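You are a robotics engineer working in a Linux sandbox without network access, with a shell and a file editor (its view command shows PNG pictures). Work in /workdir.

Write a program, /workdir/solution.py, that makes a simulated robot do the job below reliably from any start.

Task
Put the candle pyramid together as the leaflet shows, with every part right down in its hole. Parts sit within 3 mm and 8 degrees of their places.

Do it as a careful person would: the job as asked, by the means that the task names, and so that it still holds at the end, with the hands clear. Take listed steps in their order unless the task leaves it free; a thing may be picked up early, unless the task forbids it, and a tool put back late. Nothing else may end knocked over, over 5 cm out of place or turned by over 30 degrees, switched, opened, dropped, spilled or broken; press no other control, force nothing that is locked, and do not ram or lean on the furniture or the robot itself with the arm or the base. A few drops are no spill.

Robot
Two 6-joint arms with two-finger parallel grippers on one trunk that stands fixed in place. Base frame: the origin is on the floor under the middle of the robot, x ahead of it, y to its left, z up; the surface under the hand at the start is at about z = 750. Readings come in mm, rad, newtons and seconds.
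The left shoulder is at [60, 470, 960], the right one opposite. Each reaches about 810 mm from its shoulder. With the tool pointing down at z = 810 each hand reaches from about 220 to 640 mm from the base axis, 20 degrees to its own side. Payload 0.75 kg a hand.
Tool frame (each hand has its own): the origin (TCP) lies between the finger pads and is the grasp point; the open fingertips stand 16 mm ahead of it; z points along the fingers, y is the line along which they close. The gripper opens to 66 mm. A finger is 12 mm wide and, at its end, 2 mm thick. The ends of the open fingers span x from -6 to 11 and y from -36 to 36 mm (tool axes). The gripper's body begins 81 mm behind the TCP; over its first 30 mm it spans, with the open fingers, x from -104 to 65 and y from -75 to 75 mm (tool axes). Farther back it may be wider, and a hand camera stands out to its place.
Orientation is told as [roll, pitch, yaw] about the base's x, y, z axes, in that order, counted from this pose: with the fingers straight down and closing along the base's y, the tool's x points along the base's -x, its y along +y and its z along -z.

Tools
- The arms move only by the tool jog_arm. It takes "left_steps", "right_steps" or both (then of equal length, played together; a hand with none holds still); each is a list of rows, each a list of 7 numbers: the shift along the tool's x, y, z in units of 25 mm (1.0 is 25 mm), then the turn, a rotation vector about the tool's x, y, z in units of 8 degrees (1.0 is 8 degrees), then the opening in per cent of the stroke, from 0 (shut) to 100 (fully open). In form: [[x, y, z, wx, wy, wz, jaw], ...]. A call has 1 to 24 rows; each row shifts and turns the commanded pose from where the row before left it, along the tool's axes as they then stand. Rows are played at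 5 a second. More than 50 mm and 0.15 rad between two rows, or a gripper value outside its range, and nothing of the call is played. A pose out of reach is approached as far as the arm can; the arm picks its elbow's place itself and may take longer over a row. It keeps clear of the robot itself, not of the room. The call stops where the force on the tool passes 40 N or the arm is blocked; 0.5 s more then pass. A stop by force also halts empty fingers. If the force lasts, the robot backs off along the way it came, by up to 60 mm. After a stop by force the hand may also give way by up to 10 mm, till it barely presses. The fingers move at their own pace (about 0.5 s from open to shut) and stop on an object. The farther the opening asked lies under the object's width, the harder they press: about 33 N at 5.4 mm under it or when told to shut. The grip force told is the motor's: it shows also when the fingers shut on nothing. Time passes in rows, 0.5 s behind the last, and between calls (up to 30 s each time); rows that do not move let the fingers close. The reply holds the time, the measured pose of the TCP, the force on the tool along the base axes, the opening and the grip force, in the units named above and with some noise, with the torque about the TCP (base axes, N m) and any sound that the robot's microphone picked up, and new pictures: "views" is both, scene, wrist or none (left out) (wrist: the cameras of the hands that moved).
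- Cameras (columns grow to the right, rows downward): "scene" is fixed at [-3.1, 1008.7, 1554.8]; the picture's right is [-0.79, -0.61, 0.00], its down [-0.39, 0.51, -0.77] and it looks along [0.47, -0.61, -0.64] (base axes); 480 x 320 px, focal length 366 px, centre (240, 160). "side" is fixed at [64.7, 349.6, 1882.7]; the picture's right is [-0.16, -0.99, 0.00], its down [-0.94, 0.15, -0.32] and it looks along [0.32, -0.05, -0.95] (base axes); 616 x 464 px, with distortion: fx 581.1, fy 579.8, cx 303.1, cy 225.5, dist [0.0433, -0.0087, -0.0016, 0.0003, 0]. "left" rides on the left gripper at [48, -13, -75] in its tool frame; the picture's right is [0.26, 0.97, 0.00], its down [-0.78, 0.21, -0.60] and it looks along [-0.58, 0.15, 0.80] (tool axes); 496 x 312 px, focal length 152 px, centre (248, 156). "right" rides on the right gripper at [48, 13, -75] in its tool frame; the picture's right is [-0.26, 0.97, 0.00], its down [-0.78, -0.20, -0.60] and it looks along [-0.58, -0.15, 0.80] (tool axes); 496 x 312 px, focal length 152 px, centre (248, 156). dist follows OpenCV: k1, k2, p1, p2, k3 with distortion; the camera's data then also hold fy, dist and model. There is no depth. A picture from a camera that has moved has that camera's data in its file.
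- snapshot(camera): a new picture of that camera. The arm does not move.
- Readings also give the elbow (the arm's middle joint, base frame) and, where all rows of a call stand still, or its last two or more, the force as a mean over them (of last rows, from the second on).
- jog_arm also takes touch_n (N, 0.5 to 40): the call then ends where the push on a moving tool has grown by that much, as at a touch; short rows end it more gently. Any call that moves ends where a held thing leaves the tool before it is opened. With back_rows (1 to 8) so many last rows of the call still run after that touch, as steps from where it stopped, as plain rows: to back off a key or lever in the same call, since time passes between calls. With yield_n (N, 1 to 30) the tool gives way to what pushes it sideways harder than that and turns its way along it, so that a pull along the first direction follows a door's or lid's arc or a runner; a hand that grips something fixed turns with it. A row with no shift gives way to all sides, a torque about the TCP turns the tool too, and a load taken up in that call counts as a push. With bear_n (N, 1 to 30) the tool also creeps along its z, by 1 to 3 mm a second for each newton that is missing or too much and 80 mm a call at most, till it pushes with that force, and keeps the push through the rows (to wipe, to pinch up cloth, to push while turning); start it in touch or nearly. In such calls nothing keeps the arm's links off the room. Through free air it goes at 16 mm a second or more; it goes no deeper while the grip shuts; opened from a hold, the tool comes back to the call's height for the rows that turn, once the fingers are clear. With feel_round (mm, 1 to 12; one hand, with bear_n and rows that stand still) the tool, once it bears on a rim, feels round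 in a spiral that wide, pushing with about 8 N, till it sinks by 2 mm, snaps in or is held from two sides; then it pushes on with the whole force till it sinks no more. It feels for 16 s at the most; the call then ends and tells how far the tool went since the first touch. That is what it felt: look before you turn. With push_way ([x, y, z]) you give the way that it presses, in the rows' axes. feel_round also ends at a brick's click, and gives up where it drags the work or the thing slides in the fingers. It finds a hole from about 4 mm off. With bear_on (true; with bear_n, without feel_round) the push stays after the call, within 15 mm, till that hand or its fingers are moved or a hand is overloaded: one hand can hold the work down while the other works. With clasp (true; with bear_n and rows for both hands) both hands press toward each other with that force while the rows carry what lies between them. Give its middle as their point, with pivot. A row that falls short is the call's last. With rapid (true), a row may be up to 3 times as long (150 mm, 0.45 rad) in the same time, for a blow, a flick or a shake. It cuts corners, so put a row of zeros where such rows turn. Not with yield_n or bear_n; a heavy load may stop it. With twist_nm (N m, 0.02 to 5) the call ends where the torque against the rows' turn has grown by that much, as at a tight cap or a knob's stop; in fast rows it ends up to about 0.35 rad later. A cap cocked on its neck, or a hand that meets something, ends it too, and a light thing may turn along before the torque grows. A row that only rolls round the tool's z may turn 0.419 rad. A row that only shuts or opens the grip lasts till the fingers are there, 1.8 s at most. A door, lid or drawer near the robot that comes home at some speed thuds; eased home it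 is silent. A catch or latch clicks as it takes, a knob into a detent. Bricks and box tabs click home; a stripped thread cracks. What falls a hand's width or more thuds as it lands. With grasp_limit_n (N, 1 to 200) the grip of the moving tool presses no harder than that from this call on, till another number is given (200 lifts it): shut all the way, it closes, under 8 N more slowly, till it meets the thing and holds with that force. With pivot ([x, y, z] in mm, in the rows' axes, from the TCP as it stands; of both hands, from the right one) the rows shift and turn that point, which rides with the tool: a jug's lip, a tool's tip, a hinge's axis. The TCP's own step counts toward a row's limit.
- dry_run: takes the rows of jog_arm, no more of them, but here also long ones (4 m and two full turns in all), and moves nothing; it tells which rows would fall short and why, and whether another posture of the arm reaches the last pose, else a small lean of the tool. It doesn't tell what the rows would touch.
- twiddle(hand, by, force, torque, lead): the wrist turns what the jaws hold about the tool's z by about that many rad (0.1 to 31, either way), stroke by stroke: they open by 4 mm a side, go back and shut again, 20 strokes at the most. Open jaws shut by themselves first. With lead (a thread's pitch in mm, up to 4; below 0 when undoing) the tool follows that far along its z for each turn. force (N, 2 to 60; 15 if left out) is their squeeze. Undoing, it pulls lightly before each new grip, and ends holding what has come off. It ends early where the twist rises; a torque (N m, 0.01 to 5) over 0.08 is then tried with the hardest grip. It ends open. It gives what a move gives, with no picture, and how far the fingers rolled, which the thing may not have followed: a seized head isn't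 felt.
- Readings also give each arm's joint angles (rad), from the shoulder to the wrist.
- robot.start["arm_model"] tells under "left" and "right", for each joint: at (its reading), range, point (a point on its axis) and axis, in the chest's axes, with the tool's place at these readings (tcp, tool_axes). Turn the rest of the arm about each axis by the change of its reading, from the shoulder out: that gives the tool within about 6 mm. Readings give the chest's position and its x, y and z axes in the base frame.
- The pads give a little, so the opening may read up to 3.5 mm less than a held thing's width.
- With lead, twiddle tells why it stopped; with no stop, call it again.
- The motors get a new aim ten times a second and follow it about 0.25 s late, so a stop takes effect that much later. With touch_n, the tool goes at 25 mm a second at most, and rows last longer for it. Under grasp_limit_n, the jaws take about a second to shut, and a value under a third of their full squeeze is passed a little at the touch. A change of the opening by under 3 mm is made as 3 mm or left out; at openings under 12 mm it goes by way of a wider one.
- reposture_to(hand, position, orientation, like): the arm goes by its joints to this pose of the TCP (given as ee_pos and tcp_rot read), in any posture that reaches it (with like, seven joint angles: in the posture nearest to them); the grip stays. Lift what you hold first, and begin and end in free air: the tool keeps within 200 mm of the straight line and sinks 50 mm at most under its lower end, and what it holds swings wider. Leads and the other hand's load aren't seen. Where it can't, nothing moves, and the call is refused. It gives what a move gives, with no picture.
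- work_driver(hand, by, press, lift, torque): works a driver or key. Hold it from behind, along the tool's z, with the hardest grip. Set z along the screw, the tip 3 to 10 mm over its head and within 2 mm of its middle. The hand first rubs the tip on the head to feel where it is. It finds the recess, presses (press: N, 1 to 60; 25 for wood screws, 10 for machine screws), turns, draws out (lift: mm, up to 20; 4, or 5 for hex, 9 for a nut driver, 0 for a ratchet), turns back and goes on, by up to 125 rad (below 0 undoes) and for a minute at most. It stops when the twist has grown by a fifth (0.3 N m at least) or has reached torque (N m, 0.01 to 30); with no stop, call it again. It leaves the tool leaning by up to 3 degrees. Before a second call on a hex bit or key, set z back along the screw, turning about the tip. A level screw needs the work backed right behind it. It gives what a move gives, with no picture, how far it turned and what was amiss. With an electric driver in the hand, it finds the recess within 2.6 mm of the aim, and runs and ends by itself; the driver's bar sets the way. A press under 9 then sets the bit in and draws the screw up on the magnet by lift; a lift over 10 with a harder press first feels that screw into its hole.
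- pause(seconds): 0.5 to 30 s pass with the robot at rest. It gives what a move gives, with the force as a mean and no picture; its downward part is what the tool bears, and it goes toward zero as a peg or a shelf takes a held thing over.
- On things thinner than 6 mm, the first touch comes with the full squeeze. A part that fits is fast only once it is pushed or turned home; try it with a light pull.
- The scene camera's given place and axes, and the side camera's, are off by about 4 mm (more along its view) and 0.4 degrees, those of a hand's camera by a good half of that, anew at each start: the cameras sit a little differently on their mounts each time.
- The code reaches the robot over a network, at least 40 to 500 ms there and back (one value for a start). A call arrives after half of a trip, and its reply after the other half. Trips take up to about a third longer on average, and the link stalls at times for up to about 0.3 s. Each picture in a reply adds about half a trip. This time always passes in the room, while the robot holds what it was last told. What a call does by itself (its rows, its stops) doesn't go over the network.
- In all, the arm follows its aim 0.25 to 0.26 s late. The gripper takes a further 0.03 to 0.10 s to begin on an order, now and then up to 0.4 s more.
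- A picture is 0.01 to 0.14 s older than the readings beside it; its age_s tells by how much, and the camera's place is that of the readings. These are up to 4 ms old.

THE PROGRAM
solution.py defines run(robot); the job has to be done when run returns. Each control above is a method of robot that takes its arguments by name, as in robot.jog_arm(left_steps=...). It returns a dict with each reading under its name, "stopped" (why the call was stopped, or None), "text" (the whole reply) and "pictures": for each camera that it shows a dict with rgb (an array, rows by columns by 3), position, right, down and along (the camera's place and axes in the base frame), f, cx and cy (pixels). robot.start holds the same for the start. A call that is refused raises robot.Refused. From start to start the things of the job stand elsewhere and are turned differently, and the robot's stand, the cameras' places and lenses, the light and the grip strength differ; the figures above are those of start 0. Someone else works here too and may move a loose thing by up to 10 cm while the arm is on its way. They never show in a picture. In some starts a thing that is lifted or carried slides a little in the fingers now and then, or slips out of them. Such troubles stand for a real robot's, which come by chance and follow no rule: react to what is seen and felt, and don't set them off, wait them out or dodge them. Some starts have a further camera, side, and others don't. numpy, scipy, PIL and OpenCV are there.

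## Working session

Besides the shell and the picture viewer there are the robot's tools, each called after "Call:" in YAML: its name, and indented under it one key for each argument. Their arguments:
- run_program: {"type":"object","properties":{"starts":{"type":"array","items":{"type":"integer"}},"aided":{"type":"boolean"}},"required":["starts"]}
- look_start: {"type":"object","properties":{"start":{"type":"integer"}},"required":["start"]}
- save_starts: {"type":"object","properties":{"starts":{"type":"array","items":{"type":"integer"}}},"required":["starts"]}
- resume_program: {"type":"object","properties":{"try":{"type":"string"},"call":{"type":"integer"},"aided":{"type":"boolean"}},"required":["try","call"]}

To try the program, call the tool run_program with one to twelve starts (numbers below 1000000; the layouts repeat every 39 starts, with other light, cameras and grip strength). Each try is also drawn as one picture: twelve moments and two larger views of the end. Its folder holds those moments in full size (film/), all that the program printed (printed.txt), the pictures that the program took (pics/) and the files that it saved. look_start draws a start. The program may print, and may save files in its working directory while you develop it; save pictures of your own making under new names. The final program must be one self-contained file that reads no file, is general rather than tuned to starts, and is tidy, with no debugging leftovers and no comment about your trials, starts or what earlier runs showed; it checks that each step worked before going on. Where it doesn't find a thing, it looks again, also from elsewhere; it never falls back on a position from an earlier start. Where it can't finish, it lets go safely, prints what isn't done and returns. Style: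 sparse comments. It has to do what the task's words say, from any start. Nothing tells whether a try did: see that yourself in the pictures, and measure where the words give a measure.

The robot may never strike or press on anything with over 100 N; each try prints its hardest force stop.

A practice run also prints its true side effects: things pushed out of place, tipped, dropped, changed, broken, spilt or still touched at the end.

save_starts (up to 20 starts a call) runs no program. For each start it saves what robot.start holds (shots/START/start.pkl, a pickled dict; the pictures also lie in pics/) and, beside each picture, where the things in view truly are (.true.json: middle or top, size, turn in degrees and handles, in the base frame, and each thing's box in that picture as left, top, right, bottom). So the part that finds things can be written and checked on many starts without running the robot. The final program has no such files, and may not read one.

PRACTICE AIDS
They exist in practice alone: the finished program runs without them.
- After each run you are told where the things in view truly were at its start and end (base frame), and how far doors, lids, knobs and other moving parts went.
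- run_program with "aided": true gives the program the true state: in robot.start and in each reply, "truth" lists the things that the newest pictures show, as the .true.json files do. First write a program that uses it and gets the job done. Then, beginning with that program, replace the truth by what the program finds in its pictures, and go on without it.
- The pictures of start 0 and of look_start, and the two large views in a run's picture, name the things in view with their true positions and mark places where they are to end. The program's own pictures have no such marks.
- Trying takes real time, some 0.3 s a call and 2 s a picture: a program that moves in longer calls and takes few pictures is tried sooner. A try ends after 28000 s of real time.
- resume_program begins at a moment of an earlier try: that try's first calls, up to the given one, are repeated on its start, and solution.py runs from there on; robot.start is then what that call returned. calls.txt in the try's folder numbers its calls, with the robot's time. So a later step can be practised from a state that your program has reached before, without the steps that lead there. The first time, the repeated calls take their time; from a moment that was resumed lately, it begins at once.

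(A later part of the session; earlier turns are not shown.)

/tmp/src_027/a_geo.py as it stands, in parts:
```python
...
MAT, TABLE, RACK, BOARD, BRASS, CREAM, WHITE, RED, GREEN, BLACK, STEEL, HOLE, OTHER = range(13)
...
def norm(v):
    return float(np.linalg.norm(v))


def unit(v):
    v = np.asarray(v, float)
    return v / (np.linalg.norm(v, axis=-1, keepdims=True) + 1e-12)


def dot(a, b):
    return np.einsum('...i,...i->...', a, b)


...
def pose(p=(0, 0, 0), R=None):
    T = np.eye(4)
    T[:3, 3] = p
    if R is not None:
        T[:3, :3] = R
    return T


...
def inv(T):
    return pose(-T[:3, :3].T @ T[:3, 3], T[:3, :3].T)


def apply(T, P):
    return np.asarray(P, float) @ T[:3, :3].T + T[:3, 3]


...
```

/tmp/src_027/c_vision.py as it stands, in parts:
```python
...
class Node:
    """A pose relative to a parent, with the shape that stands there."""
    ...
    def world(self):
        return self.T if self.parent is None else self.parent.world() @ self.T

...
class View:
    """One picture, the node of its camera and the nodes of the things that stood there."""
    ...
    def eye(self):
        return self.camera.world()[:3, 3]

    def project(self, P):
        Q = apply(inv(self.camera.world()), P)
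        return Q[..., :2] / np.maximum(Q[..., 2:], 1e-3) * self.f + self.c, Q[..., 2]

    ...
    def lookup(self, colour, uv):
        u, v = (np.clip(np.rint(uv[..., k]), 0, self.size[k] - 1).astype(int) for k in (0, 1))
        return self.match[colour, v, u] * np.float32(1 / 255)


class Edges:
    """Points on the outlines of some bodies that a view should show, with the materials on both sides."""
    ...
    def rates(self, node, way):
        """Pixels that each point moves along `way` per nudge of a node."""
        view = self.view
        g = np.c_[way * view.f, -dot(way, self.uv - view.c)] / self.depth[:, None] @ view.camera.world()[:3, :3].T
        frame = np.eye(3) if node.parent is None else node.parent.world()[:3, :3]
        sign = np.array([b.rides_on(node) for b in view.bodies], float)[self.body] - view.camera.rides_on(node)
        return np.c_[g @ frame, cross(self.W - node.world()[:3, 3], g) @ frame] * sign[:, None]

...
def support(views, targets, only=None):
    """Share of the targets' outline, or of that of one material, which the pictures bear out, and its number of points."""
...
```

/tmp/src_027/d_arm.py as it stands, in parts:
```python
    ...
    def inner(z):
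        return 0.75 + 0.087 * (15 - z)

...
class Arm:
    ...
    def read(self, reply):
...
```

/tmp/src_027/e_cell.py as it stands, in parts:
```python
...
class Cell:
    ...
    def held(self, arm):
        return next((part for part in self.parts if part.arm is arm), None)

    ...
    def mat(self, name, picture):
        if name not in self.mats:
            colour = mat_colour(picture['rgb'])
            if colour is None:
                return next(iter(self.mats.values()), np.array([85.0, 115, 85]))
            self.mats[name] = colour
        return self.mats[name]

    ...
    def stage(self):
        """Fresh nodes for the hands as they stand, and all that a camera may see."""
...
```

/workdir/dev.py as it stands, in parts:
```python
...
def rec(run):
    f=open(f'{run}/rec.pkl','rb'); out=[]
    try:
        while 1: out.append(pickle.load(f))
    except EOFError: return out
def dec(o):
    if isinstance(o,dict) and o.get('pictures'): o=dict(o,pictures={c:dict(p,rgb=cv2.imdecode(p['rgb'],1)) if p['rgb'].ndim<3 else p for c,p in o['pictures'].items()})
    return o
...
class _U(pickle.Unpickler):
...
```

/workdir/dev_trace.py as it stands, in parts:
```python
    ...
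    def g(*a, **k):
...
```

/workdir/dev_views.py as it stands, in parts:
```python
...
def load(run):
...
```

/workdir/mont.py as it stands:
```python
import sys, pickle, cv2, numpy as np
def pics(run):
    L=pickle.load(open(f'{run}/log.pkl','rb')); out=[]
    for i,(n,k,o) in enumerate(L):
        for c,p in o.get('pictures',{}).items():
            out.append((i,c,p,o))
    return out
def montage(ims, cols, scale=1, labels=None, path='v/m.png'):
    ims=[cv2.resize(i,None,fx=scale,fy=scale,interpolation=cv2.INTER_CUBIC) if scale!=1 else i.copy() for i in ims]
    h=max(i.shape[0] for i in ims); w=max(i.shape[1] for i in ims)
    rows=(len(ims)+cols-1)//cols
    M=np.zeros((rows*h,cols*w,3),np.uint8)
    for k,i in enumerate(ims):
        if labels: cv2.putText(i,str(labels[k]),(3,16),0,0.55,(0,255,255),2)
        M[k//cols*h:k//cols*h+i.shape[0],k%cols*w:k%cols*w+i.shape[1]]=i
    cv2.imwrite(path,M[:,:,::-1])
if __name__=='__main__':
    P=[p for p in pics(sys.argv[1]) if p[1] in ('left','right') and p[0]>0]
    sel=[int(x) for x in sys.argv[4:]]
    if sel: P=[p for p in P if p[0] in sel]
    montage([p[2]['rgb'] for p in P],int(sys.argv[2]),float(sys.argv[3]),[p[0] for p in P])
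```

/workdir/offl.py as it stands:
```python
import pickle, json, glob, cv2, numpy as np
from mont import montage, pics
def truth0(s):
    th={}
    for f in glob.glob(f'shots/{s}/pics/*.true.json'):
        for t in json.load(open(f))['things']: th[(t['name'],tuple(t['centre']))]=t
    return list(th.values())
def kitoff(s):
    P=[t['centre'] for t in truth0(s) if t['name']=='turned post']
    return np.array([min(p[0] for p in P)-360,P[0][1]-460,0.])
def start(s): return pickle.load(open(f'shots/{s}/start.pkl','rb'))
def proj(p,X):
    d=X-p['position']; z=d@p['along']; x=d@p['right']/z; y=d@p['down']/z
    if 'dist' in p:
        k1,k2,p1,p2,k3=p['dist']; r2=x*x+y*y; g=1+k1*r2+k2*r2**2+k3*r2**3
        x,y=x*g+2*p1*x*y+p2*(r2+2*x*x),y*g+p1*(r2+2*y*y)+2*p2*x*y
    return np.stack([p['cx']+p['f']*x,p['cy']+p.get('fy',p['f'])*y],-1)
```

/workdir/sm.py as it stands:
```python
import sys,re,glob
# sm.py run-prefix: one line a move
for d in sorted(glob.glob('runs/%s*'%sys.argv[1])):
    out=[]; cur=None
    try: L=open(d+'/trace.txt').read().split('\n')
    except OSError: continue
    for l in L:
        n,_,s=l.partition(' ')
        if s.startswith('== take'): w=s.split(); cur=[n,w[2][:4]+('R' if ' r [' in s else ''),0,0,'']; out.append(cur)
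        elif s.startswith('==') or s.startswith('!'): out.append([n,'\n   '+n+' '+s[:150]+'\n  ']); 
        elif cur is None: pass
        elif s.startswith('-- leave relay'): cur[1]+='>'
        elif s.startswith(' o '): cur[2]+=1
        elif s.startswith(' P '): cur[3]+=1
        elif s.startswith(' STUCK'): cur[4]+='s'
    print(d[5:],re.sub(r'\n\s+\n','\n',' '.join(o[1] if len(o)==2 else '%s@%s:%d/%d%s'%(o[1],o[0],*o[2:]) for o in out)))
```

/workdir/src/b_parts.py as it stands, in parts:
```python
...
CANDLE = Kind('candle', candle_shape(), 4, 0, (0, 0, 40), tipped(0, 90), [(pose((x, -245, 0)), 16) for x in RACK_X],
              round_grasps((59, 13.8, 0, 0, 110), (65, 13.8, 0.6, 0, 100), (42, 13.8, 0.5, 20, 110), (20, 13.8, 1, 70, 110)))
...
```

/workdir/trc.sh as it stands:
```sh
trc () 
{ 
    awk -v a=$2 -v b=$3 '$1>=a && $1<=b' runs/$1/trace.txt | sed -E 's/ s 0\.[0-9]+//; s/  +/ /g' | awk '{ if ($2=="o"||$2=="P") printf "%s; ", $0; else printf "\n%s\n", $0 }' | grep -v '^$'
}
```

View /workdir/v/m.png

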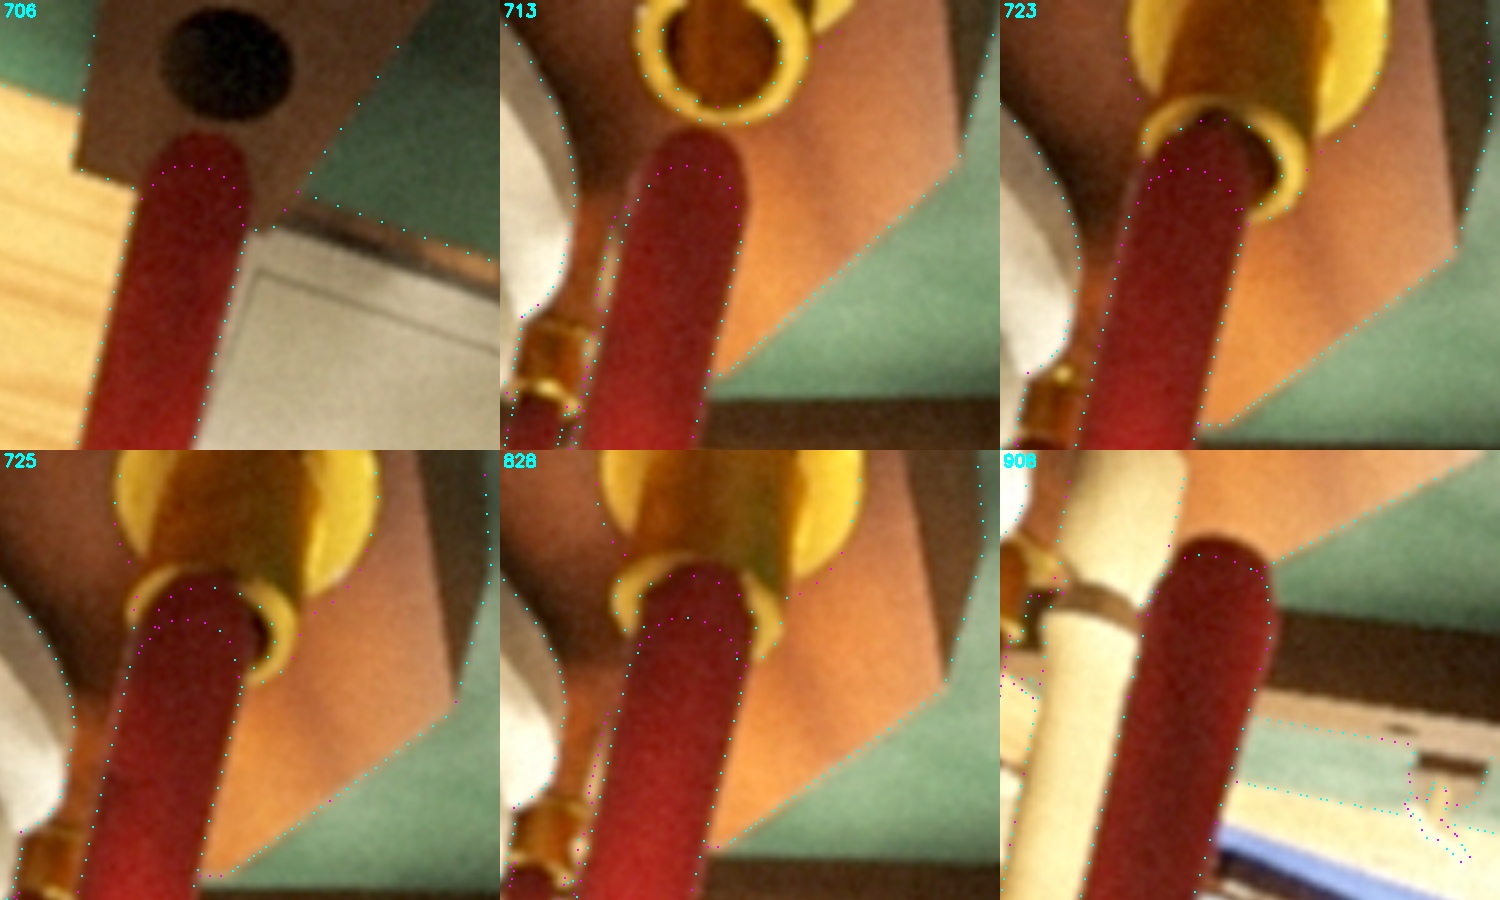

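```bash
cd /workdir && cat > t90.py <<'E'
from dev import *
import io
def scan(view,part):
    start=part.node.T; out=[]
    for along in range(-12,8):
        part.node.T=start@pose(Z*along); s,n=support([view],[part.node]); out.append((s*(n+3)-0.5*n,along))
    part.node.T=start
    return out
for run in sys.argv[1:]:
    S={}; g=open('runs/%s/states.pkl'%run,'rb')
    while 1:
        try: n,st,bb=pickle.load(g)
        except EOFError: break
        if not st: S[n]=bb
    f=open('runs/%s/rec.pkl'%run,'rb'); n=-1; tot=0; hits=[]; t0=time.time()
    while 1:
        try: name,k,o=pickle.load(f)
        except EOFError: break
        n+=1
        if name!='snapshot' or n not in S or k['camera'] not in('left','right'): continue
        j=_U(io.BytesIO(S[n])).load(); c=j.cell; arm=getattr(c,k['camera']); p=c.held(arm)
        if not p or p.kind.folds or arm.node is None: continue
        T=arm.node.T; bodies=[b for b in c.stage() if b is not arm.body]; arm.node.T=T
        pic=dec(o)['pictures'][arm.side]; v=View(pic,Node(arm.mount,arm.node),c.mat(arm.side,pic),bodies,arm.node)
        out=scan(v,p); tot+=1; b=max(out); z=out[12][0]
        if b[1] and b[0]>z+1.5: hits.append('%d:%s%+d(%.1f/%.0f)'%(n,p.kind.name[:2],b[1],b[0]-z,z))
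    print(run,tot,'%.0fs'%(time.time()-t0),' '.join(hits),flush=True)
E
(python t90.py 027_start{78,81,85,87,90,92} > o1.txt &  python t90.py 027_start{93,94,99,104,109,111} > o2.txt; wait); cat o1.txt o2.txt
```

```text
Traceback (most recent call last):
  File "/workdir/t90.py", line 21, in <module>
    j=_U(io.BytesIO(S[n])).load(); c=j.cell; arm=getattr(c,k['camera']); p=c.held(arm)
      ^^
NameError: name '_U' is not defined
Traceback (most recent call last):
  File "/workdir/t90.py", line 21, in <module>
    j=_U(io.BytesIO(S[n])).load(); c=j.cell; arm=getattr(c,k['camera']); p=c.held(arm)
      ^^
NameError: name '_U' is not defined
```

```bash
cd /workdir && sed -i "1s/.*/exec(open('dev.py').read())/" t90.py; (python t90.py 027_start{78,81,85,87,90,92} > o1.txt &  python t90.py 027_start{93,94,99,104,109,111} > o2.txt; wait); cat o1.txt o2.txt
```

```text
027_start78 91 8s 496:ca+1(1.7/22) 505:ca+1(1.7/23) 509:ca+1(1.8/18) 544:ca+1(2.6/28)
027_start81 72 7s 578:po-1(1.5/29) 626:po-1(3.5/24) 632:po-1(2.7/27)
027_start85 88 8s 464:ca+1(4.8/16) 501:ca+1(3.6/14) 579:ca+1(3.4/28) 583:ca+1(1.6/29)
027_start87 97 8s 64:hu+3(3.6/-8) 296:po+5(1.6/23) 478:ca+1(2.2/9) 488:ca-5(3.5/7) 497:ca-4(2.2/7) 506:ca-4(5.7/7) 508:ca+2(1.7/8) 510:ca-3(4.3/8) 518:ca-2(2.2/9) 520:ca-6(2.6/3) 543:ca+1(4.3/18) 552:ca+1(1.8/22) 678:ca-1(2.3/24)
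027_start90 142 12s 409:po+1(2.3/29) 605:ca+1(2.5/17) 706:ca-4(4.1/26) 725:ca+1(2.4/20) 736:ca+1(5.4/18) 745:ca-6(1.5/17) 754:ca+1(2.1/17) 765:ca-3(3.9/15) 786:ca+1(9.8/7) 818:ca-11(6.9/16) 828:ca+1(5.7/9) 830:ca+1(5.5/12) 839:ca-6(4.4/20) 853:ca-7(4.3/18) 855:ca-7(7.9/11) 865:ca-10(6.2/11) 867:ca-10(8.0/11) 878:ca-12(5.0/12) 880:ca-8(7.1/4) 887:ca-10(5.0/10) 889:ca-11(3.3/2) 894:ca-9(5.3/-1) 896:ca-11(6.6/-3) 900:ca-1(6.7/7) 905:ca-2(6.8/10) 908:ca-2(3.5/9) 916:ca-2(6.0/10) 922:ca-1(3.1/10) 924:ca-1(2.6/14) 934:ca-2(2.2/10) 938:ca-2(2.1/11) 940:ca-9(3.5/12) 951:ca-2(5.6/8) 953:ca-7(6.4/9) 962:ca-1(6.3/4) 1046:ca+1(3.0/8) 1064:ca+1(2.5/9) 1188:hu-1(23.4/36)
027_start92 85 7s 
027_start93 115 10s 273:fi-7(37.3/-32) 1051:ca-1(1.6/19) 1062:ca-1(2.2/20) 1173:ca+1(1.6/26) 1215:hu+1(3.1/25) 1223:hu+1(4.5/24)
027_start94 123 11s 92:hu-1(89.3/9) 531:ca+1(1.6/23) 595:ca+1(3.0/13) 605:ca+2(1.8/25) 656:ca+1(1.5/26)
027_start99 84 7s 522:ca+1(3.2/21) 530:ca+1(4.6/20) 644:ca-3(5.0/16) 655:ca-1(3.7/24)
027_start104 82 7s 605:ca+1(2.0/29)
027_start109 139 11s 80:sn+1(7.1/18) 504:ca+1(2.0/20) 568:ca-5(3.2/14) 583:ca-5(3.5/12) 586:ca-5(5.5/8) 590:ca-5(5.7/4) 593:ca-6(3.8/6) 595:ca+1(5.6/4) 600:ca-5(4.4/5) 602:ca+1(6.5/4) 607:ca-5(3.2/6) 609:ca-4(6.3/4) 613:ca-4(5.5/5) 615:ca+1(4.5/4) 618:ca-7(4.7/4) 620:ca-4(4.4/5) 623:ca+2(4.7/5) 625:ca-4(5.4/3) 631:ca-5(4.7/5) 633:ca-4(5.7/3) 643:ca-6(4.1/5) 645:ca+2(5.9/4) 650:ca+2(6.0/4) 652:ca+2(2.2/7) 656:ca-4(3.9/5) 658:ca-4(3.0/7) 669:ca-6(5.6/3) 671:ca+2(1.9/7) 678:ca-6(6.7/4) 680:ca+2(4.3/6) 690:ca-5(5.0/5) 694:ca-6(5.6/5) 705:ca+2(10.3/-17) 767:ca+1(2.4/17) 881:ca+1(4.5/15) 888:ca+1(2.6/16) 951:hu+2(2.6/6)
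027_start111 70 5s 348:po+1(5.8/36) 422:ca-1(3.7/15) 481:ca-7(2.4/12) 564:ca+1(2.0/20)
```

```bash
cd /workdir && sed -n 28,243p src/c_vision.py | cut -c1-170
```

```text
    (RED, 242, 12, -21, 29, -2, 6, -4, 3, 15),
    (RED, 213, 19, -6, 42, -2, 6, -28, 1, 21),
    (GREEN, -45, -64, -122, 21, 16, 15, -2, -6, 44),
    (GREEN, -58, -66, -44, 25, 22, 7, 22, 5, 34),
    (BLACK, 47, 20, -147, 6, -2, 7, -2, 3, 38),
    (BLACK, 54, 8, -3, 25, -23, 25, -44, 0, 76),
    (STEEL, 45, 0, -30, 12, -5, 18, 0, 0, 70),
], float)
RNG = np.random.default_rng(0)


class Node:
    """A pose relative to a parent, with the shape that stands there."""

    def __init__(self, T, parent=None, shape=None):
        self.T, self.parent, self.shape = T, parent, shape

    def world(self):
        return self.T if self.parent is None else self.parent.world() @ self.T

    def rides_on(self, node):
        return self is node or (self.parent is not None and self.parent.rides_on(node))


def spread(shift, turn):
    return np.diag(np.r_[np.broadcast_to(shift, 3), np.broadcast_to(turn, 3) * DEG] ** 2.0)


def sliding(shift, turn):
    return spread((shift, shift, 0.01), (0.01, 0.01, turn))


def mat_colour(rgb):
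    r, g, b = rgb.reshape(-1, 3).T.astype(float)
    green = (g > 1.1 * r) & (g > 1.15 * b) & (g < 1.9 * r) & (g < 1.9 * b) & (g > 35)
    return np.median(rgb.reshape(-1, 3)[green], 0) if green.sum() > 1500 else None


def materials(rgb, mat):
    """For each pixel, how well it matches each material (0 to 255)."""
    rgb = cv2.GaussianBlur(rgb.astype(np.float32), (0, 0), 0.5)
    log = (np.log((rgb + 12) / (340 - rgb)) - np.log((mat + 12) / (340 - mat))).astype(np.float32)
    mix = np.array([[1, -1, 0], [0, -1, 1], [1 / 3, 1 / 3, 1 / 3]])
    like = np.zeros((OTHER + 1, *rgb.shape[:2]), np.float32)
    for row in COLOURS:
        L = np.zeros((3, 3))
        L[np.tril_indices(3)] = row[4:] * 0.013
        d = cv2.transform(log, np.linalg.solve(L, np.c_[mix, -row[1:4] / 100]))
        t = 1 / (1 + cv2.transform(d * d, np.ones((1, 3)) / 6))
        like[int(row[0])] += (t * t) ** 2 * np.float32(np.linalg.det(L) ** -0.5)
    like[OTHER] = 0.15
    return (np.sqrt(like / like.sum(0)) * 255).astype(np.uint8)


class View:
    """One picture, the node of its camera and the nodes of the things that stood there."""

    def __init__(self, picture, camera, mat, bodies, hand=None):
        self.rgb, self.camera, self.bodies, self.hand = picture['rgb'], camera, bodies, hand
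        self.f = np.array([picture['f'], picture.get('fy', picture['f'])])
        self.c = np.array([picture['cx'], picture['cy']]) - 0.5
        if picture.get('dist') is not None:
            lens = np.array([[self.f[0], 0, self.c[0]], [0, self.f[1], self.c[1]], [0, 0, 1]])
            self.rgb = cv2.undistort(self.rgb, lens, np.array(picture['dist'], float))
        self.size = np.array(self.rgb.shape[1::-1]) - (0, 12 if hand else 0)
        self.match = materials(self.rgb, mat)

    def eye(self):
        return self.camera.world()[:3, 3]

    def project(self, P):
        Q = apply(inv(self.camera.world()), P)
        return Q[..., :2] / np.maximum(Q[..., 2:], 1e-3) * self.f + self.c, Q[..., 2]

    def inside(self, uv, border=3):
        return ((uv > border) & (uv < self.size - 1 - border)).all(-1)

    def rays(self, uv):
        return unit(np.c_[(uv - self.c) / self.f, np.ones(len(uv))]) @ self.camera.world()[:3, :3].T

    def cast(self, uv, without=()):
        bodies = [b for b in self.bodies if b not in without]
        depth, colour, which = cast([(b.shape, b.world()) for b in bodies], self.eye(), self.rays(uv))
        return depth, colour, np.array([self.bodies.index(b) for b in bodies] + [-1])[which]

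    def lookup(self, colour, uv):
        u, v = (np.clip(np.rint(uv[..., k]), 0, self.size[k] - 1).astype(int) for k in (0, 1))
        return self.match[colour, v, u] * np.float32(1 / 255)


class Edges:
    """Points on the outlines of some bodies that a view should show, with the materials on both sides."""

    def __init__(self, view, targets, spacing=2.0):
        self.view, eye = view, view.eye()
        found = [np.zeros((0, 11))]
        for body in targets:
            if body in view.bodies:
                T = body.world()
                P, tangent, out, step, mark, usable = body.shape.outline(apply(inv(T), eye))
                W = apply(T, P)
                uv, depth = view.project(W)
                k = np.nonzero(usable & (depth > 10) & view.inside(uv))[0]
                along, across = (view.project(W[k] + 0.1 * d[k] @ T[:3, :3].T)[0] - uv[k] for d in (tangent, out))
                n = unit(along[:, ::-1] * (1, -1))
                n *= np.sign(dot(n, across))[:, None]
                length = np.linalg.norm(along, axis=1) * 10 * step[k]
                rows = np.c_[W[k], uv[k], n, mark[k], depth[k], np.full(len(k), view.bodies.index(body)), length]
                found.append(rows[k * 0.618034 % 1 < length / spacing])
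        rows = np.vstack(found)
        n, mark = len(rows), rows[:, 7] >= 0
        depth, colour, which = view.cast(np.vstack([rows[:, 3:5] - 0.3 * rows[:, 5:7], rows[:, 3:5] + 0.9 * rows[:, 5:7]]))
        far = np.linalg.norm(rows[:, :3] - eye, axis=1)
        seen = (which[:n] == rows[:, 9]) & (np.abs(depth[:n] - far) < 6 + 0.06 * far)
        seen &= mark | ((depth[n:] > far - 1) & (colour[n:] != colour[:n]))
        self.inner, self.outer = np.where(mark, rows[:, 7], colour[:n]).astype(int)[seen], colour[n:][seen]
        rows = rows[seen]
        self.W, self.uv, self.normal, self.depth = rows[:, :3], rows[:, 3:5], rows[:, 5:7], rows[:, 8]
        self.body = rows[:, 9].astype(int)

    def rates(self, node, way):
        """Pixels that each point moves along `way` per nudge of a node."""
        view = self.view
        g = np.c_[way * view.f, -dot(way, self.uv - view.c)] / self.depth[:, None] @ view.camera.world()[:3, :3].T
        frame = np.eye(3) if node.parent is None else node.parent.world()[:3, :3]
        sign = np.array([b.rides_on(node) for b in view.bodies], float)[self.body] - view.camera.rides_on(node)
        return np.c_[g @ frame, cross(self.W - node.world()[:3, 3], g) @ frame] * sign[:, None]

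    def search(self, reach):
        """Offset of the best fitting edge along each normal, and its quality from 0 to 1."""
        s = np.arange(-reach - 3, reach + 3.1, 0.5)
        uv = (self.uv[:, None] + self.normal[:, None] * s[:, None]).astype(np.float32)
        rgb = cv2.remap(self.view.rgb, uv[..., 0], uv[..., 1], cv2.INTER_CUBIC, borderMode=cv2.BORDER_REPLICATE)
        step = rgb[:, 2:].astype(np.float32) - rgb[:, :-2]
        sharp = np.linalg.norm(step, axis=2)
        a, b = self.view.lookup(self.inner[:, None], uv), self.view.lookup(self.outer[:, None], uv)
        a, b = a / (a + b + 0.15), b / (a + b + 0.15)
        a[(self.inner == HOLE) | (self.inner == STEEL)] = 0.6
        b = np.where((self.outer == OTHER)[:, None], 0.8 - 0.8 * a, b)
        i = np.arange(6, len(s) - 6)
        within, beyond = (a[:, i - 2] + a[:, i - 4]) / 2, (b[:, i + 3] + b[:, i + 5]) / 2
        peak = (sharp[:, i - 1] >= sharp[:, i - 2]) & (sharp[:, i - 1] > sharp[:, i])
        peak &= (self.inner != HOLE)[:, None] | (step[:, i - 1].sum(2) > 0)
        quality = peak * np.minimum(1.6 * within, 1) * np.minimum(0.25 + 1.3 * beyond, 1)
        quality *= np.clip((sharp[:, i - 1] - 3) / (sharp[:, i - 1] + 8) * 1.3, 0, 1)
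        best, n = (quality * np.exp(-0.7 * (s[i] / reach) ** 2)).argmax(1), np.arange(len(a))
        lo, mid, hi = (sharp[n, i[best] - 1 + d] for d in (-1, 0, 1))
        return s[i[best]] + np.clip(0.25 * (lo - hi) / np.minimum(lo - 2 * mid + hi, -1e-6), -0.5, 0.5), quality[n, best]


ROUGH, FINE = ((10, 5), (7, 3), (5, 2)), ((4, 1.5), (3, 1.0), (2, 0.6), (2, 0.5))


def fit(views, targets, priors, stages=FINE):
    """Moves the nodes in priors (node: mean, covariance) till the targets' outlines lie on the pictures' edges.

    Outlines may swell a little, in pixels and in mm, so that a part's thickness isn't taken for its distance."""
    nodes = list(priors)
    for reach, scale in stages:
        H, b = np.eye(6 * len(nodes) + 2) / 0.4 ** 2, np.zeros(6 * len(nodes) + 2)
        for k, (mean, cov) in enumerate(priors.values()):
            part = slice(6 * k, 6 * k + 6)
            H[part, part] = np.linalg.inv(cov)
            b[part] = H[part, part] @ gap(mean, nodes[k].T)
        rows = [np.zeros((0, len(b) + 2))]
        for view in views:
            e = Edges(view, targets)
            if len(e.uv):
                rates = [e.rates(node, e.normal) for node in nodes]
                rows.append(np.column_stack([*e.search(reach), *rates, np.ones(len(e.uv)), view.f[0] / e.depth]))
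        rows = np.vstack(rows)
        r, quality, J, x = rows[:, 0], rows[:, 1], rows[:, 2:], np.zeros(len(b))
        for _ in range(3):
            w = quality / (1 + ((r - J @ x) / scale) ** 2) ** 2 / max(scale, 0.8) ** 2
            total = H + J.T @ (J * w[:, None])
            x = np.linalg.solve(total, b + J.T @ (w * r))
        for node, d in zip(nodes, x[:-2].reshape(-1, 6)):
            node.T = nudge(node.T, d)
    cov = np.linalg.inv(total)
    return {node: cov[6 * k:6 * k + 6, 6 * k:6 * k + 6] for k, node in enumerate(nodes)}


def support(views, targets, only=None):
    """Share of the targets' outline, or of that of one material, which the pictures bear out, and its number of points."""
    good = count = 0
    for view in views:
        e = Edges(view, targets)
        if len(e.uv):
            r, quality = e.search(2)
            borne = (np.minimum(quality * 2.5, 1) / (1 + (r / 0.9) ** 4))[(e.inner == only) | (only is None)]
            good, count = good + borne.sum(), count + len(borne)
    return good / (count + 3), count


def align(views, targets, node, cov, tries=500):
    """Coarse search for a node's pose by the materials on both sides of the outlines."""
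    sets = []
    for view in views:
        e = Edges(view, targets, 4.0)
        k = RNG.permutation(len(e.uv))[:max(60, 300 // len(views))]
        if len(k):
            J = np.stack([e.rates(node, np.broadcast_to(way, e.uv.shape)) for way in np.eye(2)], 1)
            sets.append((view, e.uv[k], e.normal[k], J[k], e.inner[k], e.outer[k]))
    best, root = np.zeros(6), np.linalg.cholesky(cov)
    for scale in (1.3, 1.0, 0.6, 0.35, 0.2, 0.1):
        x = best + RNG.normal(size=(tries, 6)) * RNG.uniform(0.3, scale + 0.3, (tries, 1)) * scale @ root.T
        x[0] = best
        score = -0.5 * (np.linalg.solve(root, x.T) ** 2).sum(0)
        for view, uv, normal, J, inner, outer in sets:
            at = uv + np.einsum('nij,tj->tni', J, x)
            margin = normal * (1.2 + 1.5 * scale)
            a, b = view.lookup(inner, at - margin), view.lookup(outer, at + margin)
            b = np.where(outer == OTHER, 1 - view.lookup(inner, at + margin), b)
            score += np.where(view.inside(at, 0), np.minimum(a + 0.1, 0.8) * np.minimum(b + 0.2, 0.8), 0.15).sum(1)
        best = x[score.argmax()]
    node.T = nudge(node.T, best)
```

```bash
cd /workdir && python - <<'E'
s=open('t90.py').read()
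a=s.index('def scan'); b=s.index('for run in')
s=s[:a]+'''def scan(view,part):
    e=Edges(view,[part.node],1.0); axis=np.r_[part.node.T[:3,2],0,0,0]
    if len(e.uv)<8: return None
    flow=np.stack([e.rates(part.node,np.broadcast_to(way,e.uv.shape))@axis for way in np.eye(2)],1)
    k=(np.abs(dot(unit(flow),e.normal))>0.6)&(e.inner!=STEEL)
    if k.sum()<6: return None
    along=np.arange(-12,8.1,0.5)
    at=e.uv[k]+along[:,None,None]*flow[k]
    inside,outside=(np.mean([view.lookup(e.inner[k],at+side*d*e.normal[k]) for d in (1.5,3)],0) for side in (-1,1))
    c=(inside-outside).mean(1)
    return along,c,k.sum()
'''+s[b:]
s=s.replace("""out=scan(v,p); tot+=1; b=max(out); z=out[12][0]
        if b[1] and b[0]>z+1.5: hits.append('%d:%s%+d(%.1f/%.0f)'%(n,p.kind.name[:2],b[1],b[0]-z,z))""",
"""out=scan(v,p)
        if out is None: continue
        tot+=1; al,cc,m=out; b=cc.argmax(); z=cc[np.abs(al)<=1].max()
        if cc[b]>z+0.08: hits.append('%d:%s%+g(%.2f/%.2f)'%(n,p.kind.name[:2],al[b],cc[b],z))""")
open('t91.py','w').write(s)
E
(python t91.py 027_start{78,81,85,87,90,92} > o1.txt &  python t91.py 027_start{93,94,99,104,109,111} > o2.txt; wait); cat o1.txt o2.txt
```

```text
027_start78 91 2s 
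027_start81 72 2s 586:po-3.5(0.41/0.31) 629:po-2.5(0.53/0.41) 632:po-2.5(0.51/0.36)
027_start85 88 2s 306:po+7.5(0.38/0.21)
027_start87 97 3s 296:po+8(0.36/0.22) 554:ca-5.5(0.39/0.25) 558:ca-9.5(0.37/0.22) 678:ca-2.5(0.62/0.53)
027_start90 142 3s 228:po-2.5(0.40/0.29) 549:ca-2.5(0.66/0.58) 553:ca-4(0.67/0.54) 556:ca-3.5(0.70/0.59) 566:ca-5(0.62/0.42) 576:ca-4(0.66/0.56) 583:ca-4(0.57/0.49) 585:ca-4(0.56/0.29) 620:ca-12(0.29/0.18) 880:ca+2.5(0.44/0.31) 887:ca+3(0.54/0.37) 889:ca+4(0.41/0.21) 894:ca+4(0.44/0.17) 896:ca+4.5(0.40/0.12) 900:ca+8(0.45/0.18) 905:ca+8(0.47/0.33) 908:ca+8(0.44/0.29) 916:ca+8(0.32/0.20) 918:ca+8(0.53/0.07) 922:ca+8(0.26/0.16) 924:ca+8(0.46/0.10) 934:ca+8(0.25/0.16) 940:ca+8(0.56/0.10) 951:ca+8(0.29/0.15) 953:ca+8(0.44/0.06) 962:ca+8(0.56/0.19)
027_start92 85 2s 450:ca-4.5(0.57/0.43) 460:ca-6(0.50/0.36) 469:ca-5(0.53/0.36) 475:ca-5(0.52/0.38) 480:ca-5.5(0.52/0.17) 498:ca-2.5(0.52/0.42) 517:ca-5.5(0.32/0.21) 519:ca-11(0.21/0.10)
027_start93 115 3s 273:fi-5.5(0.28/-0.01) 627:po-2.5(0.27/0.17) 865:ca-12(0.32/0.20) 867:ca-12(0.29/0.14) 1024:ca-2.5(0.55/0.45)
027_start94 123 3s 562:ca-9(0.40/0.06) 605:ca+2(0.80/0.57)
027_start99 84 2s 495:ca-3(0.54/0.45) 532:ca-7.5(0.38/0.23) 644:ca-3(0.66/0.20)
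027_start104 82 2s 465:ca-4(0.64/0.55) 467:ca-4.5(0.58/0.42) 679:ca-10(0.34/0.13) 696:ca-9.5(0.28/0.14)
027_start109 139 3s 220:po+5(0.36/0.27) 327:po-2.5(0.46/0.37) 437:ca-4(0.68/0.53) 440:ca-3.5(0.68/0.54) 450:ca-4(0.58/0.44) 458:ca-4.5(0.53/0.38) 467:ca-4.5(0.60/0.45) 476:ca-5(0.56/0.44) 705:ca-4.5(0.37/0.16)
027_start111 70 2s 422:ca-6.5(0.58/0.48) 429:ca-5(0.68/0.57) 439:ca-5(0.62/0.52) 444:ca-6(0.53/0.25) 481:ca-12(0.29/0.14)
```

```bash
cd /workdir && python - <<'E'
s=open('t90.py').read()
a=s.index('def scan'); b=s.index('for run in')
s=s[:a]+'''def scan(view,part):
    if part.kind is not CANDLE: return None
    e=Edges(view,[part.node],1.0)
    k=apply(inv(part.node.world()),e.W)[:,2]<3
    if k.sum()<8: return None
    along=np.arange(8,-12,-0.25)
    at=view.project(e.W[k]+along[:,None,None]*part.node.world()[:3,2])[0]
    rgb=cv2.GaussianBlur(view.rgb.astype(np.float32),(0,0),0.7)
    a,b=(cv2.remap(rgb,*np.moveaxis(at+side*e.normal[k],2,0).astype(np.float32),cv2.INTER_LINEAR) for side in (-1,1))
    g=np.median(np.linalg.norm(np.log((a+20)/(b+20)),axis=2),axis=1)
    return along,g
'''+s[b:]
s=s.replace("""out=scan(v,p); tot+=1; b=max(out); z=out[12][0]
        if b[1] and b[0]>z+1.5: hits.append('%d:%s%+d(%.1f/%.0f)'%(n,p.kind.name[:2],b[1],b[0]-z,z))""",
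"""out=scan(v,p)
        if out is None: continue
        tot+=1; al,g=out; peaks=np.nonzero((g[1:-1]>g[:-2])&(g[1:-1]>=g[2:])&(g[1:-1]>max(0.15,0.3*g.max())))[0]+1
        z=g[np.abs(al)<=0.8].max(); Z0.append(z); N0.append(g[:12].max())
        if len(peaks) and abs(al[peaks[0]])>1.2: hits.append('%d:%+g(%.2f/%.2f)'%(n,al[peaks[0]],g[peaks[0]],z))""")
s=s.replace("hits=[];","hits=[]; Z0=[]; N0=[];").replace("' '.join(hits)","np.percentile(Z0,[10,50]),np.percentile(N0,[50,90]),' '.join(hits)")
open('t91.py','w').write(s)
E
(python t91.py 027_start{78,81,85,87,90,92} > o1.txt &  python t91.py 027_start{93,94,99,104,109,111} > o2.txt; wait); cat o1.txt o2.txt
```

```text
027_start78 1 2s [0.74 0.74] [0.16 0.16] 567:+3.75(0.26/0.74)Traceback (most recent call last):
  File "/workdir/t91.py", line 35, in <module>
    print(run,tot,'%.0fs'%(time.time()-t0),np.percentile(Z0,[10,50]),np.percentile(N0,[50,90]),' '.join(hits),flush=True)
                                           ~~~~~~~~~~~~~^^^^^^^^^^^^
    return _quantile_unchecked(
        a, q, axis, out, overwrite_input, method, keepdims, weights)
    return _ureduce(a,
                    func=_quantile_ureduce_func,
    ...<5 lines>...
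                    overwrite_input=overwrite_input,
                    method=method)
    r = func(a, **kwargs)
    result = _quantile(arr,
                       quantiles=q,
    ...<2 lines>...
                       out=out,
                       weights=wgt)
    slices_having_nans = np.isnan(arr[-1, ...])
                                  ~~~^^^^^^^^^
IndexError: index -1 is out of bounds for axis 0 with size 0
Traceback (most recent call last):
  File "/workdir/t91.py", line 35, in <module>
    print(run,tot,'%.0fs'%(time.time()-t0),np.percentile(Z0,[10,50]),np.percentile(N0,[50,90]),' '.join(hits),flush=True)
                                           ~~~~~~~~~~~~~^^^^^^^^^^^^
IndexError: index -1 is out of bounds for axis 0 with size 0
```

```bash
cd /workdir && sed -i 's/\[:,2\]<3$/[:,2]<4.3/; s/k.sum()<8/k.sum()<6/; s/np.percentile(Z0,/np.percentile(Z0+[0],/; s/np.percentile(N0,/np.percentile(N0+[0],/' t91.py; (python t91.py 027_start{78,81,85,87,90,92} > o1.txt &  python t91.py 027_start{93,94,99,104,109,111} > o2.txt; wait) 2>&1 | tail -3; cat o1.txt o2.txt
```

```text
027_start78 27 2s [0.35 0.63] [0.29 0.37] 426:+7.25(0.31/0.74) 430:+5.75(0.25/0.75) 433:+7.25(0.33/0.99) 436:-1.25(1.18/1.16) 437:+4.25(0.34/1.03) 446:+7.5(0.36/1.15) 455:+1.25(0.71/0.74) 476:+5.75(0.33/0.85) 480:+7.5(0.40/0.39) 483:+6(0.16/0.40) 493:+6.75(0.28/0.58) 496:+4.25(0.32/0.52) 505:+6.25(0.29/0.39) 532:+4.25(0.28/0.87) 536:+4.75(0.51/1.15) 539:+6.5(0.21/0.50) 544:+6.25(0.33/0.56) 567:+7(0.27/0.67) 574:+2.75(0.23/0.30) 580:+7(0.20/0.39) 582:+7.25(0.21/0.44) 590:+2.75(0.22/0.31)
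027_start81 0 2s [0. 0.] [0. 0.] 
027_start85 19 2s [0.33 0.8 ] [0.26 0.44] 446:+7.5(0.34/1.02) 450:+7.5(0.44/0.80) 453:+6.75(0.30/0.69) 460:-2.25(1.04/0.93) 462:+7.5(0.29/0.83) 485:+7.5(0.44/1.05) 489:+6(0.24/0.40) 492:+6.75(0.27/0.29) 499:+4.5(0.32/0.67) 522:-1.25(0.82/0.80) 526:+4(0.57/1.53) 529:+4.25(0.27/0.41) 539:-1.5(0.96/0.89) 550:+7.25(0.41/0.54) 581:+1.25(0.29/0.34)
027_start87 33 2s [0.36 0.65] [0.27 0.71] 461:+7.5(0.23/0.22) 468:-2.25(1.15/1.09) 478:+1.5(0.68/0.69) 488:+1.25(0.82/0.81) 497:+6.5(0.41/0.36) 506:+2.25(0.77/0.79) 508:+1.5(0.77/0.76) 510:+7.5(0.27/0.70) 540:+3.25(0.43/0.74) 543:+7.25(0.23/0.36) 546:+7.25(0.20/0.31) 552:+5.25(0.25/0.46) 554:+7(0.31/0.44) 584:+1.75(1.31/1.20) 587:+3.5(0.23/0.42) 626:+6.75(0.18/0.48) 630:+1.25(0.60/0.90) 633:+7.25(0.22/0.49) 643:+1.5(0.28/0.50) 648:+7.75(0.20/0.47) 678:+7.5(0.29/0.69) 681:+4(1.13/1.08) 684:+7.25(0.25/0.44) 698:+7(0.25/0.57) 716:+7.5(0.33/0.77)
027_start90 76 3s [0.14 0.4 ] [0.21 0.27] 549:+6.25(0.25/0.61) 553:+7.25(0.77/0.69) 556:+7.75(0.22/0.66) 566:+1.25(0.66/0.69) 576:-2.25(0.94/0.87) 583:-1.5(0.89/0.85) 605:+1.25(0.75/0.78) 608:+7.5(0.23/0.30) 611:+7.5(0.20/0.30) 638:+7.25(0.26/0.61) 642:+1.5(1.01/0.95) 645:+7.75(0.22/0.40) 652:-1.25(0.70/0.69) 675:+7.5(0.24/0.47) 706:+7.25(0.25/0.13) 710:-3.75(1.13/0.14) 713:+1.25(0.27/0.26) 715:-1.5(0.28/0.15) 723:+6.75(0.17/0.20) 725:+6.75(0.19/0.19) 736:-6(0.70/0.14) 745:-2.5(0.26/0.14) 754:-6(0.66/0.18) 763:-2.75(0.24/0.13) 765:-5.75(0.76/0.16) 775:-5.75(0.91/0.20) 784:-5.75(0.69/0.16) 786:-5.5(0.91/0.16) 796:-4.75(0.90/0.19) 801:-2(0.36/0.21) 808:-1.5(0.26/0.23) 816:-2(0.23/0.18) 818:-3.5(0.27/0.18) 828:-5.75(0.77/0.14) 836:-4.5(0.32/0.17) 839:-6(1.36/0.23) 849:-6.5(0.85/0.21) 853:-6.5(0.88/0.15) 855:-7.5(0.89/0.14) 865:-5(0.63/0.19) 867:-4.75(0.72/0.21) 878:-4.75(0.34/0.20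) 880:-4.75(0.34/0.23) 887:-6.25(0.76/0.16) 889:-6.25(0.59/0.16) 894:-4.75(0.45/0.12) 896:-5(0.50/0.16) 900:+6.5(0.20/0.41) 905:-1.75(1.20/0.31) 908:-1.5(1.39/0.92) 918:+2(0.95/1.32) 940:+7.25(0.45/1.33) 953:+2.25(1.16/1.41) 1035:+2.75(0.71/1.16) 1042:+3.25(0.30/0.85) 1044:+1.5(1.12/0.99) 1051:+1.25(1.16/1.00) 1054:+1.25(1.09/1.08) 1056:+2.25(0.56/0.52) 1062:+3.25(0.34/1.05)
027_start92 25 2s [0.39 0.66] [0.26 0.43] 443:+6.5(0.36/0.87) 447:+7.25(0.84/0.89) 450:+7.5(0.26/0.79) 460:-1.25(0.90/0.88) 475:-1.25(1.02/0.98) 477:+5.75(0.43/0.80) 498:+7.75(0.36/0.89) 502:+6.25(0.34/0.36) 505:+7.25(0.22/0.47) 541:+7(0.26/0.71) 548:+3.5(0.27/0.39) 592:+6.25(0.41/0.84) 595:+3.5(0.36/0.40) 631:+5.25(0.31/0.81) 634:+2.25(1.36/1.17) 637:+7.5(0.17/0.53) 647:+6.5(0.21/0.56) 649:+6(0.25/0.57) 651:+6.75(0.30/0.61)
027_start93 26 2s [0.37 0.93] [0.31 0.42] 856:+6.25(0.34/1.02) 862:+6.5(0.22/0.40) 1007:+6.75(0.34/1.11) 1011:+5.75(0.29/0.44) 1014:+7.75(0.30/0.95) 1034:+6.5(0.30/0.93) 1051:+7(0.37/0.54) 1062:-2(1.29/0.98) 1081:-1.5(1.24/1.21) 1090:-1.75(1.02/0.95) 1114:+5(0.29/0.61) 1118:+5(0.50/1.20) 1121:+7.5(0.18/0.29) 1137:+7(0.26/0.43) 1139:+7.5(0.30/0.42) 1162:+5.75(0.28/0.87) 1165:+4.25(1.05/1.37) 1168:+6.5(0.22/0.33) 1171:+5.75(0.19/0.53)
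027_start94 26 2s [0.41 0.71] [0.25 0.79] 484:+1.5(0.80/0.81) 492:-5(1.53/1.31) 494:+2.5(1.12/1.19) 518:+7(0.20/0.43) 521:+6.25(0.24/0.37) 540:+5.5(0.24/0.48) 550:+6(0.23/0.53) 591:+6.25(0.27/0.62) 598:+7.75(0.33/0.36) 605:+7.75(0.36/0.83) 632:+5.5(0.33/0.65) 640:+6.5(0.21/0.61) 650:+2(0.34/0.58) 654:+2(0.35/0.53) 685:+1.25(1.60/1.54) 688:+7.75(0.25/0.55) 706:+4.25(0.23/0.71) 708:+7.5(0.47/0.71)
027_start99 23 2s [0.32 0.53] [0.24 0.41] 479:+6.25(0.29/0.79) 483:+7.75(0.71/0.98) 486:+5.75(0.22/0.61) 519:+7(0.16/0.24) 522:+5.75(0.21/0.31) 591:+7.5(0.25/0.65) 598:+7.5(0.31/0.59) 626:+7.5(0.27/0.42) 630:+7.5(0.88/1.15) 633:+7(0.32/0.49) 640:+2(0.43/0.43) 644:+7.5(0.36/0.48) 673:-6.5(1.09/0.33)
027_start104 24 2s [0.43 0.72] [0.25 0.38] 458:+7.75(0.38/1.02) 462:+7.5(0.91/0.90) 465:+7.75(0.29/0.77) 469:+7.75(0.28/0.51) 502:+6.25(0.35/0.64) 506:+4.5(0.42/0.89) 509:+7(0.21/0.49) 517:+1.5(0.29/0.26) 551:+5.25(0.45/1.45) 554:+3.25(0.73/1.32) 560:+6.25(0.27/0.72) 565:+3(0.32/0.74) 592:+2.25(0.40/1.05) 596:+5.25(0.34/0.57) 599:+7.25(0.22/0.47) 605:+7.25(0.30/0.55) 682:+7.5(0.18/0.54) 685:+6(0.19/0.45) 694:+7.5(0.21/0.48)
027_start109 64 3s [0.12 0.2 ] [0.16 0.29] 433:+7.5(0.26/0.77) 437:+7.5(0.63/0.65) 440:+6.75(0.23/0.66) 458:+4.25(0.36/0.96) 467:+3.5(0.36/0.82) 476:-1.25(1.01/0.97) 478:+4.25(0.37/0.40) 501:+6(0.24/0.72) 504:+7(0.24/0.37) 507:+7.5(0.20/0.39) 526:+6.5(0.27/0.50) 533:+5(0.33/0.46) 535:+3.5(0.27/0.40) 568:+6.25(0.17/0.19) 583:-3.25(0.51/0.27) 586:-4.25(0.90/0.21) 588:+7.75(0.17/0.15) 590:-3(0.25/0.14) 593:-3.5(0.22/0.12) 595:-3.25(0.36/0.14) 600:-5.25(0.45/0.12) 602:-5(0.40/0.13) 607:-5.25(0.61/0.13) 609:-5(0.43/0.13) 613:-5.5(0.50/0.12) 615:-5.75(0.44/0.11) 618:-5.5(0.46/0.11) 620:-3.25(0.36/0.12) 623:-5.25(0.59/0.14) 625:-2.75(0.25/0.13) 631:-5.25(0.69/0.12) 633:-4.5(0.42/0.13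) 643:-3(0.24/0.15) 645:-3.5(0.33/0.12) 650:-5(0.58/0.15) 652:-5(0.45/0.16) 656:-3(0.24/0.12) 658:-4.25(0.38/0.16) 669:-3(0.27/0.15) 671:-5.25(0.70/0.14) 678:-2.75(0.24/0.15) 680:-2.5(0.28/0.12) 690:-4.75(0.64/0.13) 694:-4.75(0.62/0.15) 696:-4.25(0.50/0.17) 705:-3.75(0.67/0.19) 755:+7.75(0.28/0.49) 759:+1.25(1.04/1.02) 762:+7.75(0.24/0.44) 838:+2.75(0.33/0.68) 843:+4.75(0.34/1.02) 846:+3(0.41/1.02) 856:+1.5(0.31/0.39) 865:+6.25(0.15/0.27) 869:+2(0.25/0.20) 890:+7.5(0.52/0.69) 896:-2.25(0.32/0.22)
027_start111 20 1s [0.37 0.54] [0.24 0.33] 422:+7.5(0.25/0.69) 426:+6(0.69/0.54) 429:-2.25(1.05/1.01) 442:-2.25(0.91/0.87) 466:+3.5(0.37/0.84) 470:+7.75(0.33/0.40) 473:+6.5(0.21/0.37) 479:+1.5(0.37/0.38) 481:+7.5(0.29/0.43) 501:+2.5(0.35/0.88) 505:+3(0.99/1.05) 508:+7.75(0.23/0.32) 524:+1.25(0.43/0.51) 551:+7.25(0.20/0.41) 558:+7.75(0.24/0.66) 560:+2.5(0.23/0.50)
```

```bash
cd /workdir && . ./trc.sh; python sm.py 027_start78 | tail -5 | cut -c1-900; grep -n "leave" runs/027_start78/trace.txt | tail -9 | cut -c1-80
```

```text
   2247 == dragged [466.3,377.1] 1.99
   2247 == drag [42.5,-25.1,0] from [466.3,377.1]
   2268 == dragged [502,346.6] 0.31
   2285 == audit [0.7,0.9] 19
  
137:695 -- leave final [-4,1,39] tool 20 c 0.8
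149:771 -- leave final [16,-5,185] tool 0 c 0.5
157:806 -- leave final [-26,9,184] tool 0 c 0.5
165:840 -- leave final [13,16,184] tool 0 c 0.6
175:883 -- leave final [-1,-21,183] tool 10 c 1.2
283:1506 -- leave relay [-185,255,16] tool 26 c 0.6
373:1985 -- leave final [-16,-13,183] tool 11 c 1.2
382:2027 -- leave final [5,-17,183] tool 30 c 1.7
404:2164 -- leave final [-12,23,183] tool 10 c 1.2
```

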